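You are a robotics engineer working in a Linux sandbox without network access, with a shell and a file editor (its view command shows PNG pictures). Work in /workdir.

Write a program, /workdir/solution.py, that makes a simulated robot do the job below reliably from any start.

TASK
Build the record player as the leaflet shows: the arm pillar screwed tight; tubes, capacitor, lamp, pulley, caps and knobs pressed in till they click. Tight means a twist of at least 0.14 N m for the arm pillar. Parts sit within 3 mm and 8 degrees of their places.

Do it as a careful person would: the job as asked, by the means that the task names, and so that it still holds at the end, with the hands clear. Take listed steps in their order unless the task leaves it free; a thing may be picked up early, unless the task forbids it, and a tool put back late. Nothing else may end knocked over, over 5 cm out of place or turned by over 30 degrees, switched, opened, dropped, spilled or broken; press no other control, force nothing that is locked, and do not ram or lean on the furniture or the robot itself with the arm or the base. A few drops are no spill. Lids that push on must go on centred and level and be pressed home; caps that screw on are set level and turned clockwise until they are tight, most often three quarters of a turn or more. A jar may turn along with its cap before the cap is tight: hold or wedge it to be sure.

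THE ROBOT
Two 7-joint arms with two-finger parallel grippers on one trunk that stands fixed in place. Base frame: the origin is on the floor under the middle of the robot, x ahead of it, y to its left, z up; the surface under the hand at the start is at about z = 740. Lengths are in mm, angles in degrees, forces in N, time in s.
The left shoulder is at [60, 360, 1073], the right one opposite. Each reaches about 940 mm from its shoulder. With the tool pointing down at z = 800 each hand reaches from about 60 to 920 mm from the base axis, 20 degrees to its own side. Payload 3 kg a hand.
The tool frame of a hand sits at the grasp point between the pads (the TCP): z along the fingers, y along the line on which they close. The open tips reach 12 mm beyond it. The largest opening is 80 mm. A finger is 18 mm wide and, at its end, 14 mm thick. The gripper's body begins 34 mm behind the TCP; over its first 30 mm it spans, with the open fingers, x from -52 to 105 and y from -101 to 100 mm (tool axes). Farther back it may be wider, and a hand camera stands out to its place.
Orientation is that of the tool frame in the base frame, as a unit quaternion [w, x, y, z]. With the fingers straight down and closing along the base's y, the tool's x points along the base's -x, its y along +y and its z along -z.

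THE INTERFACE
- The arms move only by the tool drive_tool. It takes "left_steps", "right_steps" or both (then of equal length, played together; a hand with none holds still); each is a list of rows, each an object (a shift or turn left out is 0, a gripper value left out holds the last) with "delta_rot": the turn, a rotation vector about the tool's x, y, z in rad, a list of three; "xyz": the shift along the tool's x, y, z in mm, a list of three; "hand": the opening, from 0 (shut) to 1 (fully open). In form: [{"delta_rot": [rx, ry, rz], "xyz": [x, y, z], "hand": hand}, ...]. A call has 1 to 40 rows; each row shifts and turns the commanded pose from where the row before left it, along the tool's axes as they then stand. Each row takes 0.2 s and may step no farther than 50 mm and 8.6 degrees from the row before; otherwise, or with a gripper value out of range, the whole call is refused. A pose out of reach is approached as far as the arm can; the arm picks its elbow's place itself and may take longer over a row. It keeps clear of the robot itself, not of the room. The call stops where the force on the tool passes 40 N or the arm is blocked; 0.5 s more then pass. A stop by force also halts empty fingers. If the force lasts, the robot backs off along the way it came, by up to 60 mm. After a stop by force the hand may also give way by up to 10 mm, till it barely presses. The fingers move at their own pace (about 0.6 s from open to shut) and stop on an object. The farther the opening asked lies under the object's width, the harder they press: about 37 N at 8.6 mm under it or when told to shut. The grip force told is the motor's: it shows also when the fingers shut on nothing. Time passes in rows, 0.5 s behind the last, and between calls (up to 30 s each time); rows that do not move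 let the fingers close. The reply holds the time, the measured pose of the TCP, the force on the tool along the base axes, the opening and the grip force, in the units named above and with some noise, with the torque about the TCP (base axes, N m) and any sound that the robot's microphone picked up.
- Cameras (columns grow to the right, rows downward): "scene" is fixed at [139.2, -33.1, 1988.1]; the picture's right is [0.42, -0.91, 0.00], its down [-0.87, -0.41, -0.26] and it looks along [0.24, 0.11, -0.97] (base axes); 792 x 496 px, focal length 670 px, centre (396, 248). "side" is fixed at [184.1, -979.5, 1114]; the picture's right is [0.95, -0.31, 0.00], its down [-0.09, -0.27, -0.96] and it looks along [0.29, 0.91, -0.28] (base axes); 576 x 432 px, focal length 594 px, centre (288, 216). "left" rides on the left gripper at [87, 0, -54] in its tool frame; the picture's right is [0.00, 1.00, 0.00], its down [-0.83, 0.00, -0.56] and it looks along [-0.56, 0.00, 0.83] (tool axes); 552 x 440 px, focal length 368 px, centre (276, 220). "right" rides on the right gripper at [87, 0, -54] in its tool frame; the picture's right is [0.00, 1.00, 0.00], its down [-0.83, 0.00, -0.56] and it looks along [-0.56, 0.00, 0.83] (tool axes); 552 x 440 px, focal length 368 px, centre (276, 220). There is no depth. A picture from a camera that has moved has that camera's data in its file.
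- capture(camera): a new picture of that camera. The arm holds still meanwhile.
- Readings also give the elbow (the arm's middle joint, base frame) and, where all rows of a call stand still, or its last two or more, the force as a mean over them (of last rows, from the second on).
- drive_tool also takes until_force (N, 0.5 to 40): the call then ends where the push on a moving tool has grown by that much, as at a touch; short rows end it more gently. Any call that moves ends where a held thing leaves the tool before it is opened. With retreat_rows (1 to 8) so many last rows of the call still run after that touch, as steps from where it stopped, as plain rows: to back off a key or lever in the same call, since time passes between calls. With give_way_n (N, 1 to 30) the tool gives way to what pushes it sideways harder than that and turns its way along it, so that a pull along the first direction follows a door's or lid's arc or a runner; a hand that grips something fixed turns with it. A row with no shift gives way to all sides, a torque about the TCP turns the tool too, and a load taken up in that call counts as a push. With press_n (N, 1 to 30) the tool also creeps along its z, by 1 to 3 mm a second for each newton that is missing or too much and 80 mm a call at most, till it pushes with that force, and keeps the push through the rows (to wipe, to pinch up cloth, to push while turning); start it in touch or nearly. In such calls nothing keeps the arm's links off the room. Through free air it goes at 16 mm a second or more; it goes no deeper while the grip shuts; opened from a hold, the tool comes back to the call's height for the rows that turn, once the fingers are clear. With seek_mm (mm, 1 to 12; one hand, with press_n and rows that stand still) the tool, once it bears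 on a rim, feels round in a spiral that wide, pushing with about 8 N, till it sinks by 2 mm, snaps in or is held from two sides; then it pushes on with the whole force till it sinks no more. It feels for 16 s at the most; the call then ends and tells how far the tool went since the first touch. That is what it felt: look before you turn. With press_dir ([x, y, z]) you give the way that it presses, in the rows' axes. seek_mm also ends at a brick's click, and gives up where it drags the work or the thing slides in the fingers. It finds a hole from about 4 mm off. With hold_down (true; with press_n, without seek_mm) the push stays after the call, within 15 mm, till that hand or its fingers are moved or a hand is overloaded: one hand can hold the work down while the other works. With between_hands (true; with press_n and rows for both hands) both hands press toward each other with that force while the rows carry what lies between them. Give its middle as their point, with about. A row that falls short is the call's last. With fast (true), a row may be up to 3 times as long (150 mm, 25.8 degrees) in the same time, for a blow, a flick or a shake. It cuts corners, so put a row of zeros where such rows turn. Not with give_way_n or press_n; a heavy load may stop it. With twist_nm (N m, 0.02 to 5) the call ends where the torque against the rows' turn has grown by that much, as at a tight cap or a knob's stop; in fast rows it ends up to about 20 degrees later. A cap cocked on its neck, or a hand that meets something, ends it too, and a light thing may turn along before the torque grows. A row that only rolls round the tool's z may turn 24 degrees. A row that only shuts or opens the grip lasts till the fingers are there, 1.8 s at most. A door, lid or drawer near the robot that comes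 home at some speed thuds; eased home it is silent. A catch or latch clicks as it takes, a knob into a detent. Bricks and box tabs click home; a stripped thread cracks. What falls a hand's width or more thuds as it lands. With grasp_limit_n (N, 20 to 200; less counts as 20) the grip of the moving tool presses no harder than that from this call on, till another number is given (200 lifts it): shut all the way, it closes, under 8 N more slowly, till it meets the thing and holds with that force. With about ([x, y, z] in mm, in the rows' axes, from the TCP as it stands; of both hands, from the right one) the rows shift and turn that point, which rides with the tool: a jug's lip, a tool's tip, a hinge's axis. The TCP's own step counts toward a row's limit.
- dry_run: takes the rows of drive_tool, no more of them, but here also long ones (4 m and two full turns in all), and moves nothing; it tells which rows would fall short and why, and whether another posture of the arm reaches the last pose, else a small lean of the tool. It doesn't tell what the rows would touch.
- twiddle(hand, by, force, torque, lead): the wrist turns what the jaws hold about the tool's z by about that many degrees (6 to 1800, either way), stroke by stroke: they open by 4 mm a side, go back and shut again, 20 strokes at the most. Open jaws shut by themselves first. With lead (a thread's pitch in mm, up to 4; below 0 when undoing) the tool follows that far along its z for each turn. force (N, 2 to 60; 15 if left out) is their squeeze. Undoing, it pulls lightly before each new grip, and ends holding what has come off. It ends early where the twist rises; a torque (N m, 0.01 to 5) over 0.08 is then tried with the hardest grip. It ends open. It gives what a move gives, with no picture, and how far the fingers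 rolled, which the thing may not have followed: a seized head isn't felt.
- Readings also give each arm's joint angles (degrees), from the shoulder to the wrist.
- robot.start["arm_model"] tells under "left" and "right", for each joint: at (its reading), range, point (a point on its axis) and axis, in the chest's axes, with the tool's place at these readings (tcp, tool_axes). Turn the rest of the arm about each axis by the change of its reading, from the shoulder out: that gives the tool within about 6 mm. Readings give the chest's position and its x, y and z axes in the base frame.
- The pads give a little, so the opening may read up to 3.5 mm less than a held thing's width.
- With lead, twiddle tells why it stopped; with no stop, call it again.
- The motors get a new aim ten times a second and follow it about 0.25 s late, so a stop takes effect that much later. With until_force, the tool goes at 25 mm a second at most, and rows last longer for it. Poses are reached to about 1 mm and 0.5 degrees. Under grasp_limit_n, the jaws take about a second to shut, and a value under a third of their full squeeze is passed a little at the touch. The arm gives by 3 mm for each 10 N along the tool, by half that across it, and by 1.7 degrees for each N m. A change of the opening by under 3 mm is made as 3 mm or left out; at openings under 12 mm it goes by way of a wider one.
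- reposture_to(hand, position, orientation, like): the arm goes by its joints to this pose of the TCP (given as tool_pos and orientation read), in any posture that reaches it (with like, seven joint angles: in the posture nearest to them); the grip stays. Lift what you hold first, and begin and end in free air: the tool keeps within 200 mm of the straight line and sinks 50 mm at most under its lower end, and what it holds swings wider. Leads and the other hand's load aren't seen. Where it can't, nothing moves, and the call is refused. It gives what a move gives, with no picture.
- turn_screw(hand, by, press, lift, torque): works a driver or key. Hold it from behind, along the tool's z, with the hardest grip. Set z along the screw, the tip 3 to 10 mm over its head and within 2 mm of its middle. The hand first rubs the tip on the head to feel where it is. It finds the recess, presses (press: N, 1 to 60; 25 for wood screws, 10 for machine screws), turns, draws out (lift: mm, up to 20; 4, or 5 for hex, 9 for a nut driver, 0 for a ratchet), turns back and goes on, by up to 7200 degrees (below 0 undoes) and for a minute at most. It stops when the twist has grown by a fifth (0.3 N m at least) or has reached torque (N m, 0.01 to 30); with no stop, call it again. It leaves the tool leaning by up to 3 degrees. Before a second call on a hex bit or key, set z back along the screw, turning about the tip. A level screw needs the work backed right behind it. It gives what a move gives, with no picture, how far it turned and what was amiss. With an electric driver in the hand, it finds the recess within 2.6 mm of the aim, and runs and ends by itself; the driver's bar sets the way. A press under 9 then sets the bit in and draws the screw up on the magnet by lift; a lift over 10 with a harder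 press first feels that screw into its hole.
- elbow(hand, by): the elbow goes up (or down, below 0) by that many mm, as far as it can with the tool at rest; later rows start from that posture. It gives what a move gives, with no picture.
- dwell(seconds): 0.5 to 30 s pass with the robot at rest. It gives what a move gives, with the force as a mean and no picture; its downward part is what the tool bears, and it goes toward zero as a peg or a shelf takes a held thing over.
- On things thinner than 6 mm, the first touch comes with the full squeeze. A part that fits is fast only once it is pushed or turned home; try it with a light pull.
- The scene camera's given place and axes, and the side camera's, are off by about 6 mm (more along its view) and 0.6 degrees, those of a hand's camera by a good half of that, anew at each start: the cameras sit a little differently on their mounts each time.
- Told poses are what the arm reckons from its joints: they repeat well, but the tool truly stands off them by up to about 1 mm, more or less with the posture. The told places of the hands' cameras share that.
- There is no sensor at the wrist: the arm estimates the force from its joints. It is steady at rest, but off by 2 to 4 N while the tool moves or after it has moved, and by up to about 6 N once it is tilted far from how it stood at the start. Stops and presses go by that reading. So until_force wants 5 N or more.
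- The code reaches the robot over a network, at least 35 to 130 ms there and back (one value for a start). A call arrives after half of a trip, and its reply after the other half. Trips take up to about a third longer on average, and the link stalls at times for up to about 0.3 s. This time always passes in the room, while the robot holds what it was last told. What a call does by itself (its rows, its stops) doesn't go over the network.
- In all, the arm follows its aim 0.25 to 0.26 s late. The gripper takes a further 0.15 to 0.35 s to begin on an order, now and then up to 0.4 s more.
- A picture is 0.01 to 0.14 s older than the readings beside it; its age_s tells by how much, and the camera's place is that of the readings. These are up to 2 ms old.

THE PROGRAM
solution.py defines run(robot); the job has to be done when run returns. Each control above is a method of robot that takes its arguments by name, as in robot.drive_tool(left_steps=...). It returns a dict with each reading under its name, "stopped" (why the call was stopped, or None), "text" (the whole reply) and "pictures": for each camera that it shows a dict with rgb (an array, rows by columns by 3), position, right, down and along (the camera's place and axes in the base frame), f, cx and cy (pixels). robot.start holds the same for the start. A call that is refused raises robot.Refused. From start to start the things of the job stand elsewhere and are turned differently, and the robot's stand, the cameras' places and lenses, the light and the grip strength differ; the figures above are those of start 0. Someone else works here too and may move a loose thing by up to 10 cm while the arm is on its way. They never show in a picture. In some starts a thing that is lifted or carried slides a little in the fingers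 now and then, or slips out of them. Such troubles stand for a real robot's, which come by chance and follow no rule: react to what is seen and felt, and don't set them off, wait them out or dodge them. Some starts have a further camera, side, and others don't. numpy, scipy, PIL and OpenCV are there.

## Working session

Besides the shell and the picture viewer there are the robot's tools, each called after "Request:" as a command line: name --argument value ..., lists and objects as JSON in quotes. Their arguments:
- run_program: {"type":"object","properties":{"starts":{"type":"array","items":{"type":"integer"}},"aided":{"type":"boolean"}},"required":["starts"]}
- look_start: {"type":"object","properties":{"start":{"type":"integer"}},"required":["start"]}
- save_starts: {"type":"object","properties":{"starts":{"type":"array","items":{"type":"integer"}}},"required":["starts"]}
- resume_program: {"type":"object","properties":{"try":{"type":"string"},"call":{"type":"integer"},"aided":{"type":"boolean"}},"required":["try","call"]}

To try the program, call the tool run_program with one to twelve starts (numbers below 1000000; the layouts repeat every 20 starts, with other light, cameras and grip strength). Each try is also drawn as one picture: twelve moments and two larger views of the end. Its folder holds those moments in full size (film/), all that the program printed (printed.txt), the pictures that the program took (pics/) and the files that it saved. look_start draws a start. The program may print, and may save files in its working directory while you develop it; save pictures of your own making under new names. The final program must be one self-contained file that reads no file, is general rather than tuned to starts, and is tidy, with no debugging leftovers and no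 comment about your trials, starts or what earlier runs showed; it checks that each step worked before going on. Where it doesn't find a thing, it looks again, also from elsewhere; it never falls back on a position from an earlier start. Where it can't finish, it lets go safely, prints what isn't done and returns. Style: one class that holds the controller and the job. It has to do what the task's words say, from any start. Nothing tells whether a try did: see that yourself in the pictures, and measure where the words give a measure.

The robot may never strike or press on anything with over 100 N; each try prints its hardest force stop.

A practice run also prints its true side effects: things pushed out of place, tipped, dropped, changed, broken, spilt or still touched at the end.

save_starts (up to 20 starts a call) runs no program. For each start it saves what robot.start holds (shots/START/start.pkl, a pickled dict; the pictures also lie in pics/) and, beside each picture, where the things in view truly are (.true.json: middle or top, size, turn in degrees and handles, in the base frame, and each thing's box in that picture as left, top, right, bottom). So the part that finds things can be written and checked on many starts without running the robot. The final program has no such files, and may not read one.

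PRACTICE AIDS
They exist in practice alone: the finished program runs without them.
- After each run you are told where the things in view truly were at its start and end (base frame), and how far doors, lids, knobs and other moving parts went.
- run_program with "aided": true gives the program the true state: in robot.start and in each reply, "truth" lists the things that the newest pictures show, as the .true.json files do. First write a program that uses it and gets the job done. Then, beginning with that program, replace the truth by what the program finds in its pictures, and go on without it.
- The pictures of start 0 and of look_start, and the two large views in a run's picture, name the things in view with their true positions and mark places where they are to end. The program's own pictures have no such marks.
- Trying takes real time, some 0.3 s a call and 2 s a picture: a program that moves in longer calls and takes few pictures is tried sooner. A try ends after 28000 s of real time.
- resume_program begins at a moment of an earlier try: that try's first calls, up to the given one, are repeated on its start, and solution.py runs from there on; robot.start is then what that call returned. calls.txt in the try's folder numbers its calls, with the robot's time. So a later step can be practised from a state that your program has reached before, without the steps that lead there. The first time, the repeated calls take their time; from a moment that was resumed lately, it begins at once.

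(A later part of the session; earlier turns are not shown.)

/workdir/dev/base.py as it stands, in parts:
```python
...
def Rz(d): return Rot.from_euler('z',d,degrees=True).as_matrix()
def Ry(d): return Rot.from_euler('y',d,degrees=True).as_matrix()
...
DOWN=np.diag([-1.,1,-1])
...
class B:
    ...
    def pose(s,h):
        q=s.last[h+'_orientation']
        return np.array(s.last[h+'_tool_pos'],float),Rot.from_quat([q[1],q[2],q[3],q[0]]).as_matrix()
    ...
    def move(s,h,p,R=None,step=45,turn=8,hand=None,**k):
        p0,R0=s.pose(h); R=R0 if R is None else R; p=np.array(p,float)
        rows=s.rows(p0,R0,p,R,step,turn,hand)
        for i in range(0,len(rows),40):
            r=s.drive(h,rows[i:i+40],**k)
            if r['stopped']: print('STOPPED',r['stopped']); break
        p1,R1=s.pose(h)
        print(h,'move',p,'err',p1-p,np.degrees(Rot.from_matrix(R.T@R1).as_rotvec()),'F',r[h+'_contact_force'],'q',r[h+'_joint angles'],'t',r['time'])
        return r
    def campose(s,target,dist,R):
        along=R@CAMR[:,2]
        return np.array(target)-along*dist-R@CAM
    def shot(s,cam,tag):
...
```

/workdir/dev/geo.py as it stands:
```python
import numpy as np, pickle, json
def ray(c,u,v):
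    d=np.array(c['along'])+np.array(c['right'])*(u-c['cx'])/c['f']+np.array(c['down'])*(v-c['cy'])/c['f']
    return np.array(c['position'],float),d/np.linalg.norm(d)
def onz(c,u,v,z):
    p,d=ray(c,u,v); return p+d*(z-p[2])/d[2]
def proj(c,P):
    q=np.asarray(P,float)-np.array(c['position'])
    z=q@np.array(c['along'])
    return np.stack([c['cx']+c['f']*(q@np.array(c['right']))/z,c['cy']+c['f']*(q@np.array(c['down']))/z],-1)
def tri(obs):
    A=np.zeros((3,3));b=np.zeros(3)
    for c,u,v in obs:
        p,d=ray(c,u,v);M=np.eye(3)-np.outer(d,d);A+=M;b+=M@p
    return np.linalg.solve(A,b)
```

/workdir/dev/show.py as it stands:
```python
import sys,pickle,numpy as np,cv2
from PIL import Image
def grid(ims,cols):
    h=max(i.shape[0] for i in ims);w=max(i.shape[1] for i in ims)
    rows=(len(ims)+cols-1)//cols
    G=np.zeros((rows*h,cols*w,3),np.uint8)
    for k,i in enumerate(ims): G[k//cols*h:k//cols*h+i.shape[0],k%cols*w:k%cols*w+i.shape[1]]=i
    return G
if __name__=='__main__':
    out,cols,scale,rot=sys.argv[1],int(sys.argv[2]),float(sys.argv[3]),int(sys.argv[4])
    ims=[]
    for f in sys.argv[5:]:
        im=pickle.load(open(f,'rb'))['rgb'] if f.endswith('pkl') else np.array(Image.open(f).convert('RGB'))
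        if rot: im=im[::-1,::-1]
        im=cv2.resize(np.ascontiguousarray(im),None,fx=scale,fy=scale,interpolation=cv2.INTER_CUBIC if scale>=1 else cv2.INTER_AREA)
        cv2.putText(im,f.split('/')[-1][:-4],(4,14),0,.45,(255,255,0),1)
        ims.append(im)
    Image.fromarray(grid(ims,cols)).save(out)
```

View /workdir/view/a.png

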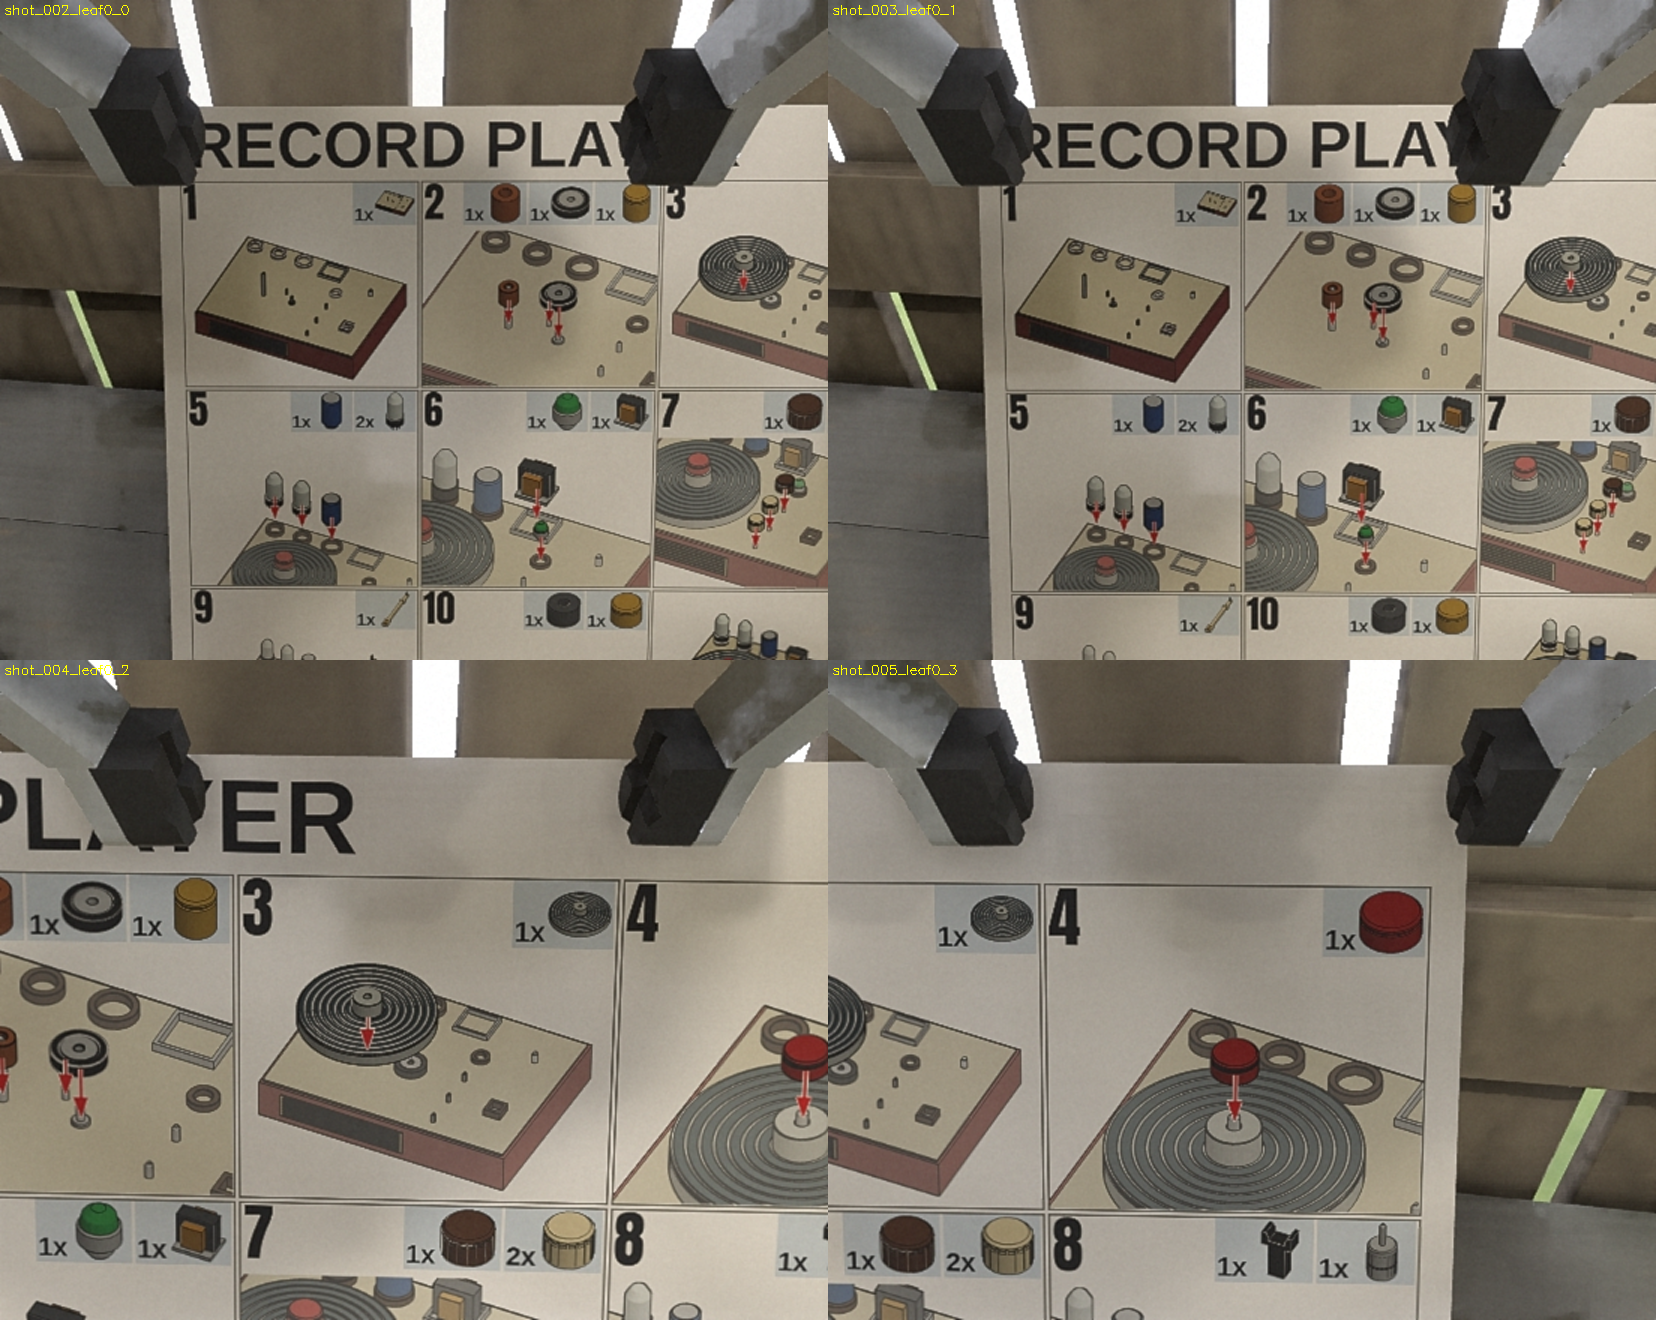

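View /workdir/view/b.png

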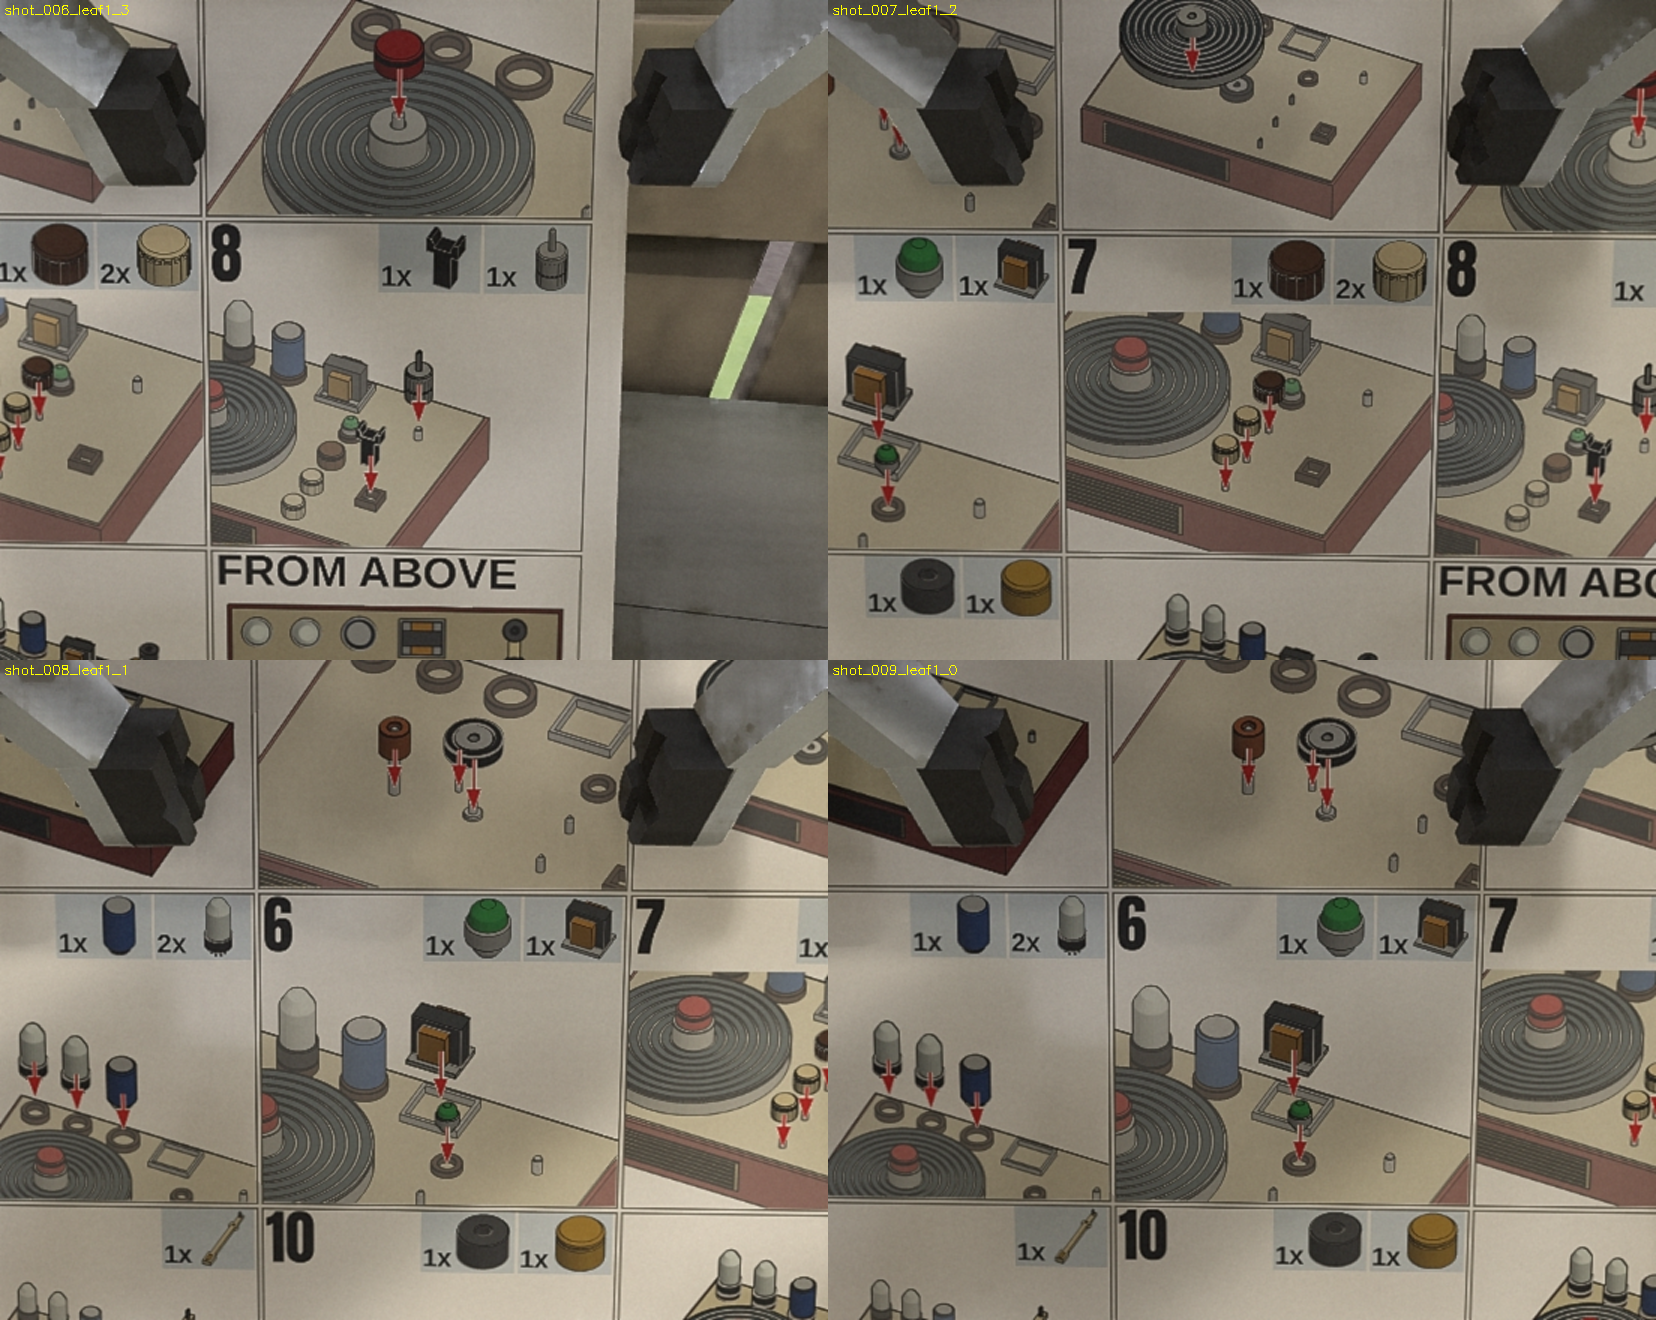

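View /workdir/view/c.png

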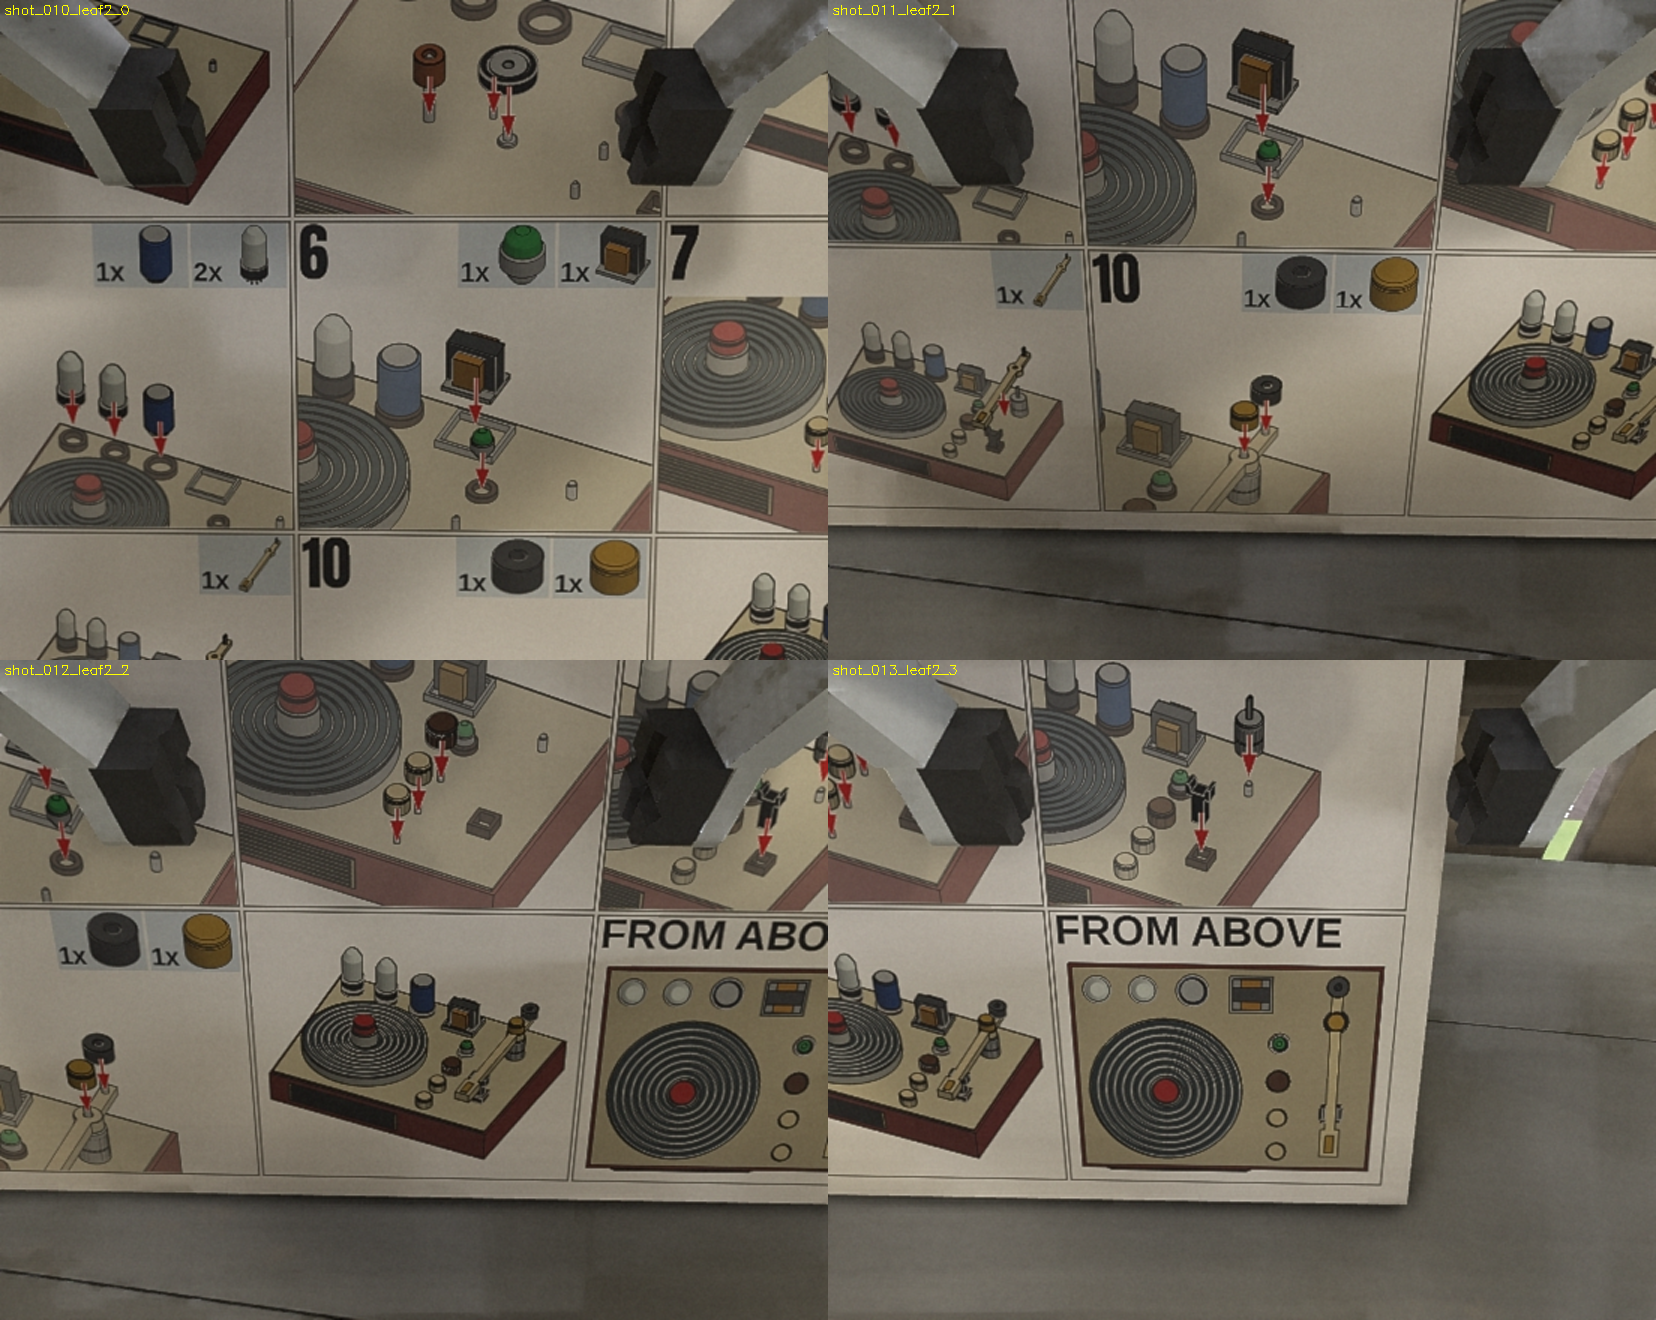

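```bash
cd /workdir; R=runs/003_start0; python3 dev/show.py view/a.png 2 1.5 1 $R/shot_014* $R/shot_015* $R/shot_018* $R/shot_019*; python3 dev/show.py view/b.png 2 1.5 1 $R/shot_02[2345]*
```

```text
(no output)
```

View /workdir/view/a.png

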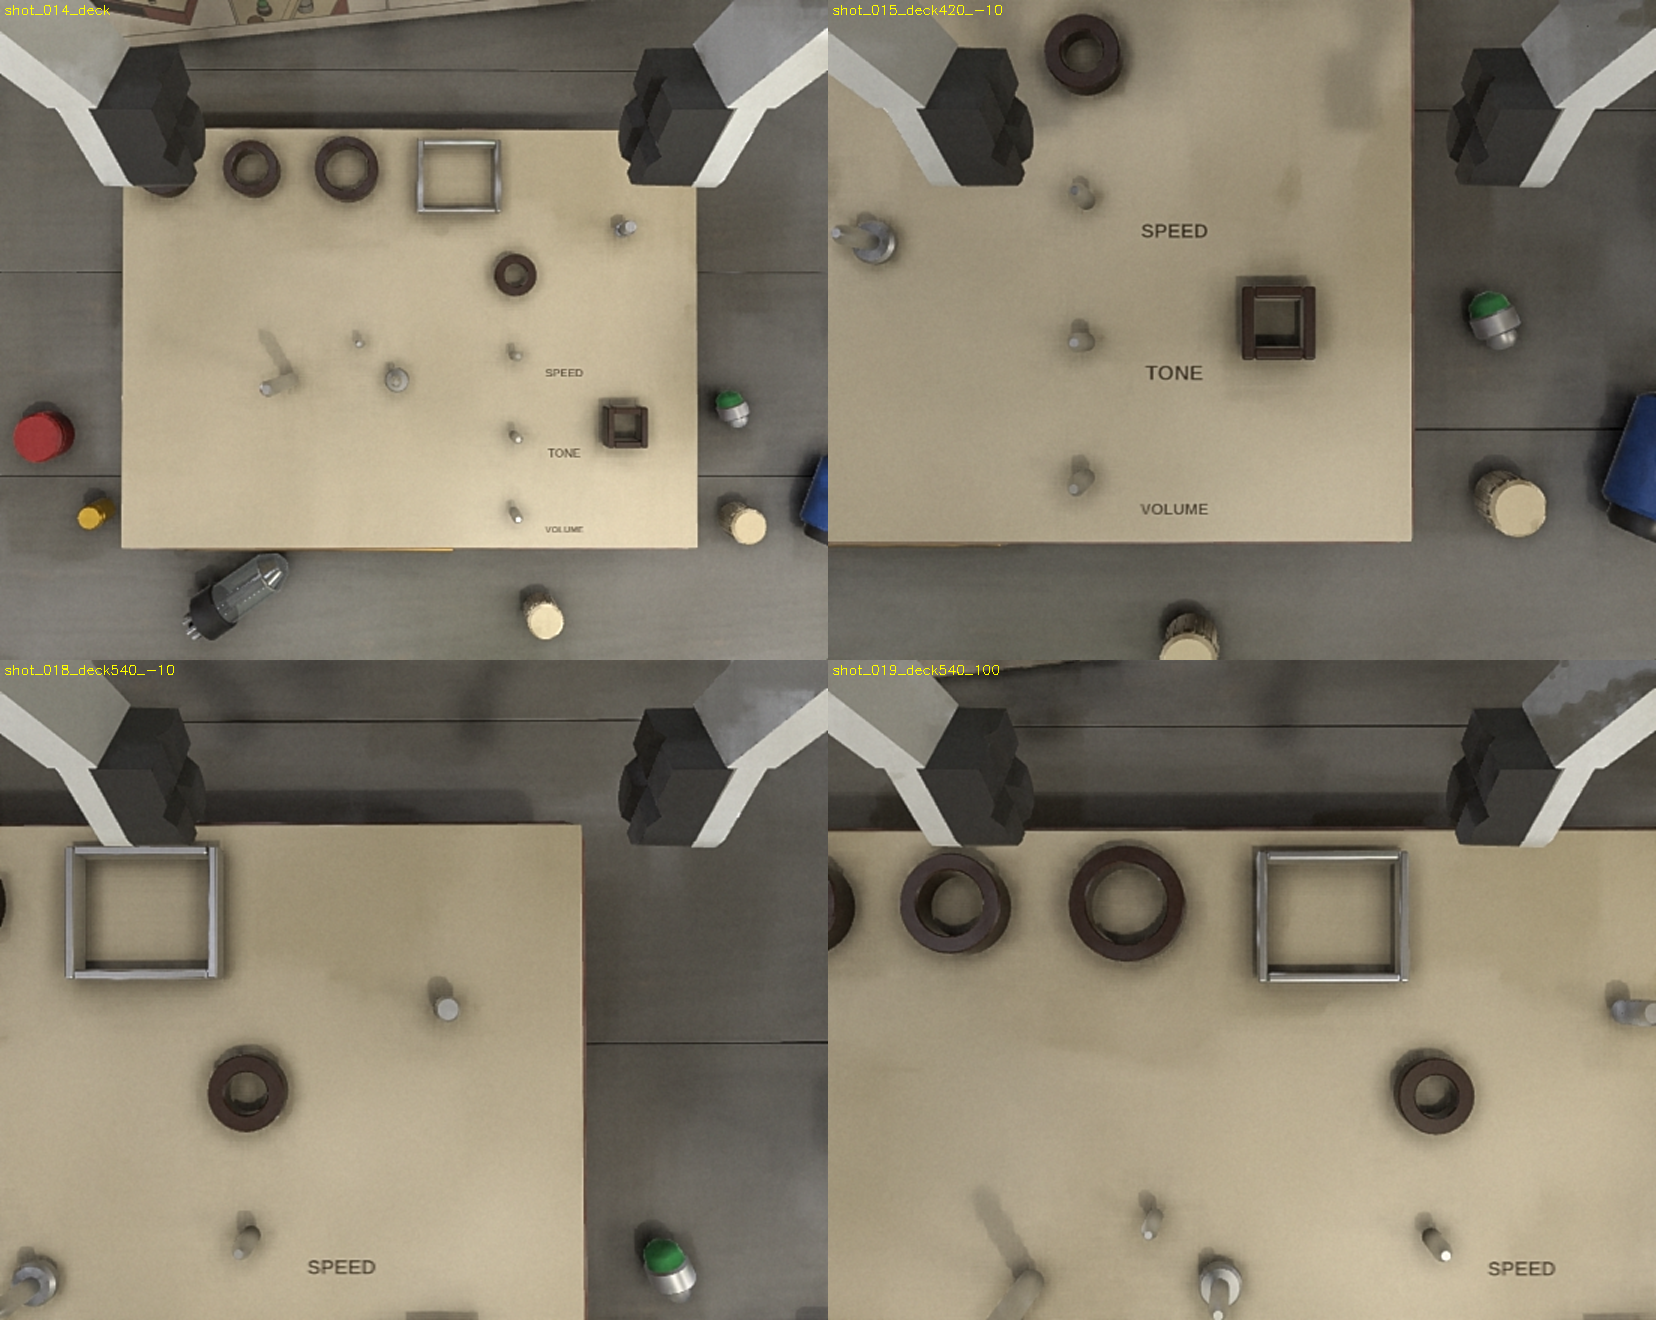

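View /workdir/view/b.png

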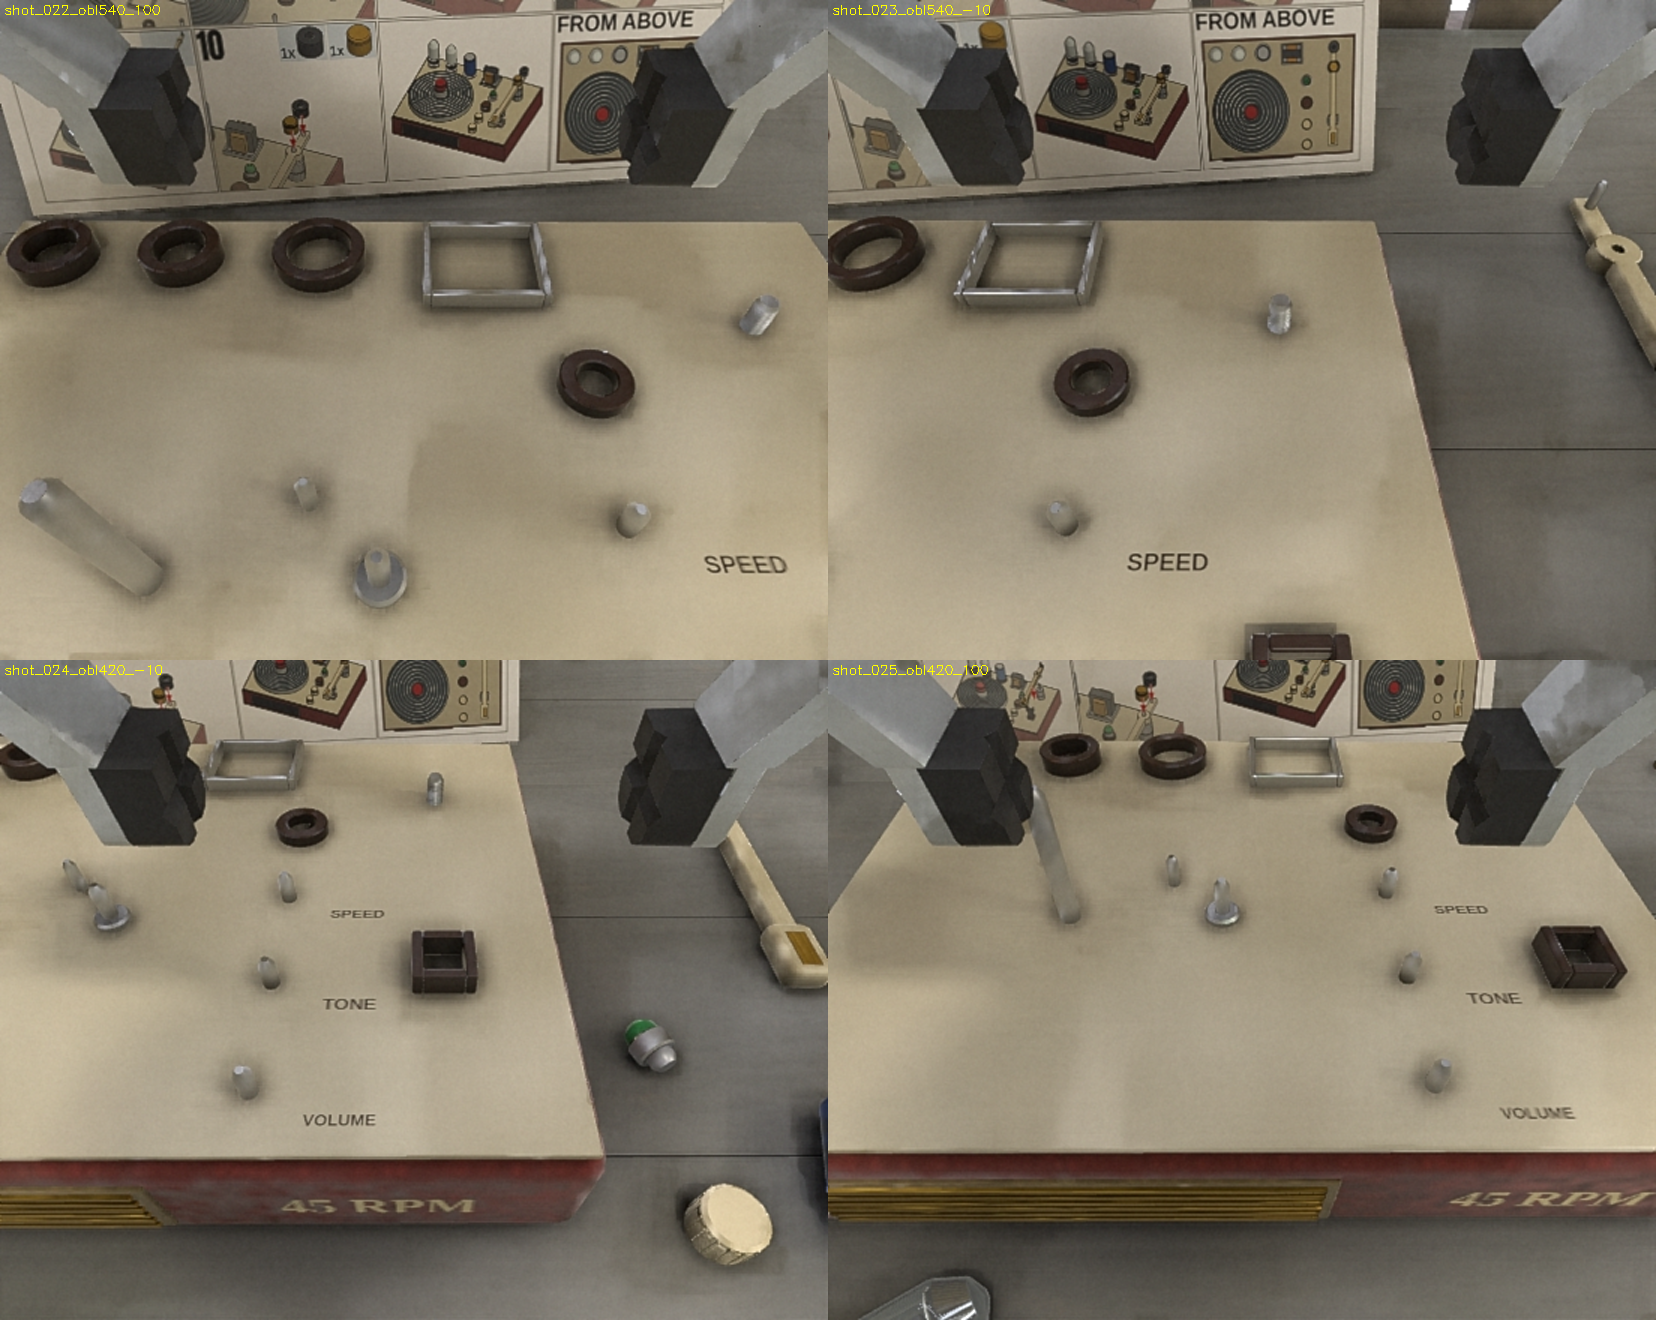

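```bash
cd /workdir; cat > dev/e2.py <<'EOF'
def run(robot):
    b=B(robot)
    T=robot.start['truth']
    sc=robot.start['pictures']['scene']
    def onz(c,u,v,z):
        d=c['along']+c['right']*(u-c['cx'])/c['f']+c['down']*(v-c['cy'])/c['f']
        return c['position']+d*(z-c['position'][2])/d[2]
    T=T+[dict(name='speed knob',centre=onz(sc,597,396,750),yaw=0,size=[0,0,18])]
    b.move('left',[400,520,1100])
    for h in('right','left'):
        for t in T:
            c=np.array(t['centre'],float)
            if (c[1]>100)!=(h=='left'): continue
            n=t['name'].replace(' ','_')
            big=n in('platter',)
            targets=[(c,n)]
            if n=='tone_arm': targets=[(c+[65,0,0],n+'A'),(c-[65,0,0],n+'B')]
            for c,n in targets:
                for k,(yaw,tilt,dist) in enumerate([(0,34,135),(35,-15,150),(-50,-15,150)]):
                    if abs(c[1]-100)<250 : dist+=25
                    if big: dist+=70
                    R=Rz(yaw)@Ry(tilt)@DOWN
                    p=b.campose(c+[0,0,5 if t['size'][2]>30 else 0],dist,R)
                    p0,R0=b.pose(h)
                    if k==0:
                        b.move(h,[p0[0],p0[1],930],R0); b.move(h,[p[0],p[1],930],R)
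                    r=b.move(h,p,R); b.shot(h,f'{n}_{k}')
        p0,R0=b.pose(h); b.move(h,[p0[0],p0[1],1000],DOWN); b.move(h,[400,500 if h=='left' else -450,1100],DOWN)
EOF
sed -i "s/        print(h,'move'/        if np.linalg.norm(p1-p)>3 or s.verbose: print(h,'move'/; s/s.n=0;/s.n=0; s.verbose=False;/; /if not s.shots: print/d" dev/base.py
cat dev/base.py dev/e2.py > solution.py
```

```text
(no output)
```

Request:
run_program --starts '[0]' --aided true

```text
start 0: the program ran to its end; ended at 177 s after 149 calls; force stops 0; side effects: none; picture: runs/004_start0/film.png
truly, at the start (base frame, mm): idler wheel middle [317.0, 572.0, 745.0], turned -54.0 degrees; platter bearing middle [353.0, 457.0, 750.0], turned -75.0 degrees; platter middle [630.0, 482.0, 760.0], turned 54.0 degrees; output transformer middle [434.0, -296.0, 760.0], turned 157.0 degrees; arm rest middle [645.0, -321.0, 762.0], turned -128.0 degrees; tone arm middle [575.0, -212.0, 753.0], turned -92.0 degrees; counterweight middle [624.0, -410.0, 747.0], turned 156.0 degrees; motor pulley middle [357.0, 310.0, 749.0], turned 47.0 degrees; spindle cap middle [409.0, 346.0, 748.0], turned 93.0 degrees; amplifier tube middle [408.0, 563.0, 755.0], turned 145.0 degrees; amplifier tube middle [306.0, 213.0, 755.0], turned -56.0 degrees; capacitor middle [367.0, -182.0, 756.0], turned 159.0 degrees; pilot lamp middle [428.0, -117.0, 749.0], turned 23.0 degrees; arm pillar middle [486.0, -425.0, 753.0], turned -137.0 degrees; pivot cap middle [533.0, -321.0, 748.0], turned 133.0 degrees; control knob middle [351.0, -123.0, 749.0], turned -47.0 degrees
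truly, at the end (base frame, mm): idler wheel middle [317.0, 572.0, 745.0], turned -54.0 degrees; platter bearing middle [353.0, 457.0, 750.0], turned -75.0 degrees; platter middle [630.0, 482.0, 760.0], turned 54.0 degrees; output transformer middle [434.0, -296.0, 760.0], turned 157.0 degrees; arm rest middle [645.0, -321.0, 762.0], turned -128.0 degrees; tone arm middle [575.0, -212.0, 753.0], turned -92.0 degrees; counterweight middle [624.0, -410.0, 747.0], turned 156.0 degrees; motor pulley middle [357.0, 310.0, 749.0], turned 47.0 degrees; spindle cap middle [409.0, 346.0, 748.0], turned 93.0 degrees; amplifier tube middle [408.0, 563.0, 755.0], turned 145.0 degrees; amplifier tube middle [306.0, 213.0, 755.0], turned -56.0 degrees; capacitor middle [367.0, -182.0, 756.0], turned 159.0 degrees; pilot lamp middle [428.0, -117.0, 749.0], turned 23.0 degrees; arm pillar middle [486.0, -425.0, 753.0], turned -137.0 degrees; pivot cap middle [533.0, -321.0, 748.0], turned 133.0 degrees; control knob middle [351.0, -123.0, 749.0], turned -47.0 degrees
36.35 833.78] err [42.11  3.45 13.62] [-18.64   0.24 -68.11] F [0.8, 1.1, 1.5] q [84.9, 31.3, -92.2, 161.9, -96.1, -26.7, 117.6] t 155.0
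left move [377.  339.8 930. ] err [ -0.8   0.1 -73.5] [ 0.48 -0.05  0.03] F [-0.2, 0.3, 2.0] q [86.6, 37.2, -94.4, 162.0, -95.7, -32.9, 118.5] t 156.1
left move [450.46 346.   930.  ] err [-73.96  -5.8  -73.3 ] [  3.5  -48.54 -20.8 ] F [-0.2, 0.3, 2.1] q [86.5, 37.2, -94.4, 161.9, -95.8, -33.0, 118.6] t 156.8
left move [450.46 346.   814.58] err [-72.56  -4.4   40.22] [  3.63 -47.85 -19.97] F [0.0, 0.0, 2.5] q [84.5, 36.3, -93.0, 161.0, -96.9, -32.8, 118.2] t 157.6
left move [380.83 326.27 832.78] err [-2.43 14.33 18.92] [ 3.62  0.65 13.39] F [-0.3, -0.3, 2.8] q [84.1, 36.5, -92.0, 160.9, -96.3, -32.5, 119.8] t 158.5
left move [386.89 372.35 832.78] err [ -8.89 -29.95  18.42] [-17.45   0.48 -65.6 ] F [-1.0, -0.7, 3.3] q [83.7, 34.8, -92.4, 161.8, -94.7, -31.4, 113.5] t 159.3
left move [378.  342.4 930. ] err [ -0.6   1.2 -61.1] [ 0.57 -0.15 -0.32] F [-0.3, -1.9, 0.2] q [87.5, 34.9, -97.6, 160.6, -101.3, -32.9, 119.4] t 160.2
left move [449.54 563.   930.  ] err [ -71.64 -215.3   -61.3 ] [  3.53 -47.91 -17.63] F [1.2, -0.7, 0.4] q [85.8, 34.6, -97.1, 160.2, -102.1, -33.3, 118.5] t 161.0
left move [449.54 563.   801.58] err [ -68.14 -203.7    62.62] [  3.54 -45.96 -16.83] F [0.7, 0.7, 1.2] q [79.5, 32.4, -93.1, 157.7, -105.6, -32.7, 118.6] t 161.7
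left move [397.7 574.1 930. ] err [ -0.2  -0.9 -80.6] [-0.51 -0.17 -0.4 ] F [2.1, 0.1, 2.8] q [-57.2, 25.2, 15.0, 123.9, -163.6, -32.9, 72.8] t 167.2
left move [347.46 213.   930.  ] err [ 37.54 278.9  -64.8 ] [ -7.83 -36.51  39.02] F [0.7, 0.4, 2.7] q [-19.2, 16.1, -9.6, 132.9, -164.8, -32.4, 99.5] t 168.4
left move [347.46 213.   826.58] err [ 32.04 248.9   31.92] [ -7.09 -32.92  34.9 ] F [-0.8, 0.8, 1.0] q [-3.6, 16.9, -19.7, 134.5, -164.8, -32.7, 109.4] t 169.5
left move [277.83 193.27 844.78] err [ 44.87 118.03   6.22] [ 5.68  5.9  30.42] F [-0.1, 0.3, 0.7] q [95.3, 24.8, -99.1, 164.0, -113.1, -25.7, 118.5] t 171.5
left move [283.89 239.35 844.78] err [ 7.31 13.55  0.82] [-2.03  1.72 -9.96] F [0.8, 0.9, 1.1] q [160.9, 5.6, -163.5, 173.6, -101.1, -11.0, 60.0] t 173.5
left move [ 291.2  252.9 1000. ] err [  0.4  -0.1 -98.2] [ 3.24 -8.44 24.98] F [0.3, -2.2, 1.8] q [129.3, 24.0, -122.2, 162.1, -130.5, -32.6, 118.5] t 175.7
left move [ 400.  500. 1100.] err [-107.  -242.6 -196.5] [ 3.24 -8.44 24.51] F [-0.3, -0.9, 2.1] q [128.7, 24.1, -122.8, 162.1, -130.8, -32.9, 118.0] t 176.5
```

```bash
cd /workdir; head -12 runs/004_start0/printed.txt; cat > dev/crops.py <<'EOF'
import sys,pickle,glob,numpy as np,cv2
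sys.path.insert(0,'dev')
from geo import *; from show import grid
from PIL import Image
fs=sorted(glob.glob('runs/004_start0/shot*.pkl'))
ims=[]
for f in fs:
    d=pickle.load(open(f,'rb'))
    im=d['rgb'][220-110:220+110,276-120:276+120][::-1,::-1]
    im=cv2.resize(np.ascontiguousarray(im),None,fx=1.15,fy=1.15,interpolation=cv2.INTER_CUBIC)
    cv2.putText(im,f.split('/')[-1][5:-4],(4,14),0,.45,(255,255,0),1)
    ims.append(im)
print(len(ims))
Image.fromarray(grid(ims[:30],6)).save('view/a.png')
Image.fromarray(grid(ims[30:],6)).save('view/b.png')
EOF
python3 dev/crops.py
```

```text
right move [ 337.2 -324.9 1000. ] err [ -0.2   0.  -77.9] [ 2.54 -6.11 21.22] F [0.1, -0.8, 0.3] q [48.5, -6.1, -32.9, 149.2, 164.3, -32.5, -130.1] t 122.7
right move [ 400. -450. 1100.] err [ -62.1  123.  -176.7] [ 2.54 -6.23 20.75] F [0.3, -0.3, 0.0] q [48.4, -6.3, -33.3, 149.1, 164.3, -32.7, -131.1] t 123.4
left move [307.2 584.6 930. ] err [  0.3  -0.8 -65.2] [ 0.04  0.12 -0.05] F [0.1, -0.3, 3.1] q [-73.6, 17.2, 19.8, 135.3, -164.2, -32.9, 61.8] t 134.9
left move [394.54 457.   930.  ] err [-78.54 112.   -58.9 ] [ -8.43 -40.93  44.84] F [0.6, -1.0, 0.5] q [-54.5, 13.8, 6.0, 136.3, -164.8, -32.7, 73.9] t 135.9
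left move [394.54 457.   791.58] err [-62.24  87.7   60.52] [ -6.66 -32.77  35.52] F [-0.8, 0.8, 1.2] q [-19.2, 17.8, -20.3, 134.9, -164.8, -32.6, 92.7] t 137.1
left move [340.32 448.12 818.44] err [-0.22  3.48  0.96] [-0.08  0.54  2.34] F [-0.4, 1.9, 2.1] q [-38.0, 3.3, 5.1, 162.8, -118.2, 1.0, 117.8] t 139.9
left move [342.8 468.8 930. ] err [  0.3  -0.2 -23.1] [0.01 0.01 0.1 ] F [0.0, -0.3, 1.5] q [-78.5, 4.0, 42.0, 145.3, -156.6, -32.7, 73.6] t 144.4
left move [671.33 482.   930.  ] err [-313.23  -12.9   -22.6 ] [ -8.3  -44.36  48.27] F [-0.5, -0.2, 0.3] q [-73.5, 6.2, 41.5, 141.8, -163.0, -32.8, 85.8] t 145.3
left move [671.33 482.   876.58] err [-307.63  -12.3    28.62] [ -8.49 -43.25  47.21] F [-1.4, 0.0, 2.4] q [-65.4, 6.9, 35.0, 140.5, -164.8, -32.7, 90.0] t 146.2
left move [573.94 442.74 879.21] err [-82.44  10.36   9.49] [ 8.01  0.7  31.08] F [0.3, 0.3, 1.2] q [32.3, 24.7, -58.3, 129.7, -128.5, -32.8, 118.7] t 148.4
left move [586.01 534.43 879.21] err [-55.11 -46.93   4.59] [ -7.98   0.03 -29.09] F [0.6, -1.0, 1.5] q [-17.2, 25.0, -6.4, 113.2, -156.3, -32.9, 118.5] t 149.8
left move [530.9 487.5 930. ] err [ -1.8  -0.3 -36.9] [-0.69 -0.7   0.11] F [0.5, -1.3, 1.0] q [-16.9, 23.2, -6.7, 114.3, -156.2, -32.6, 118.3] t 150.7
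54
```

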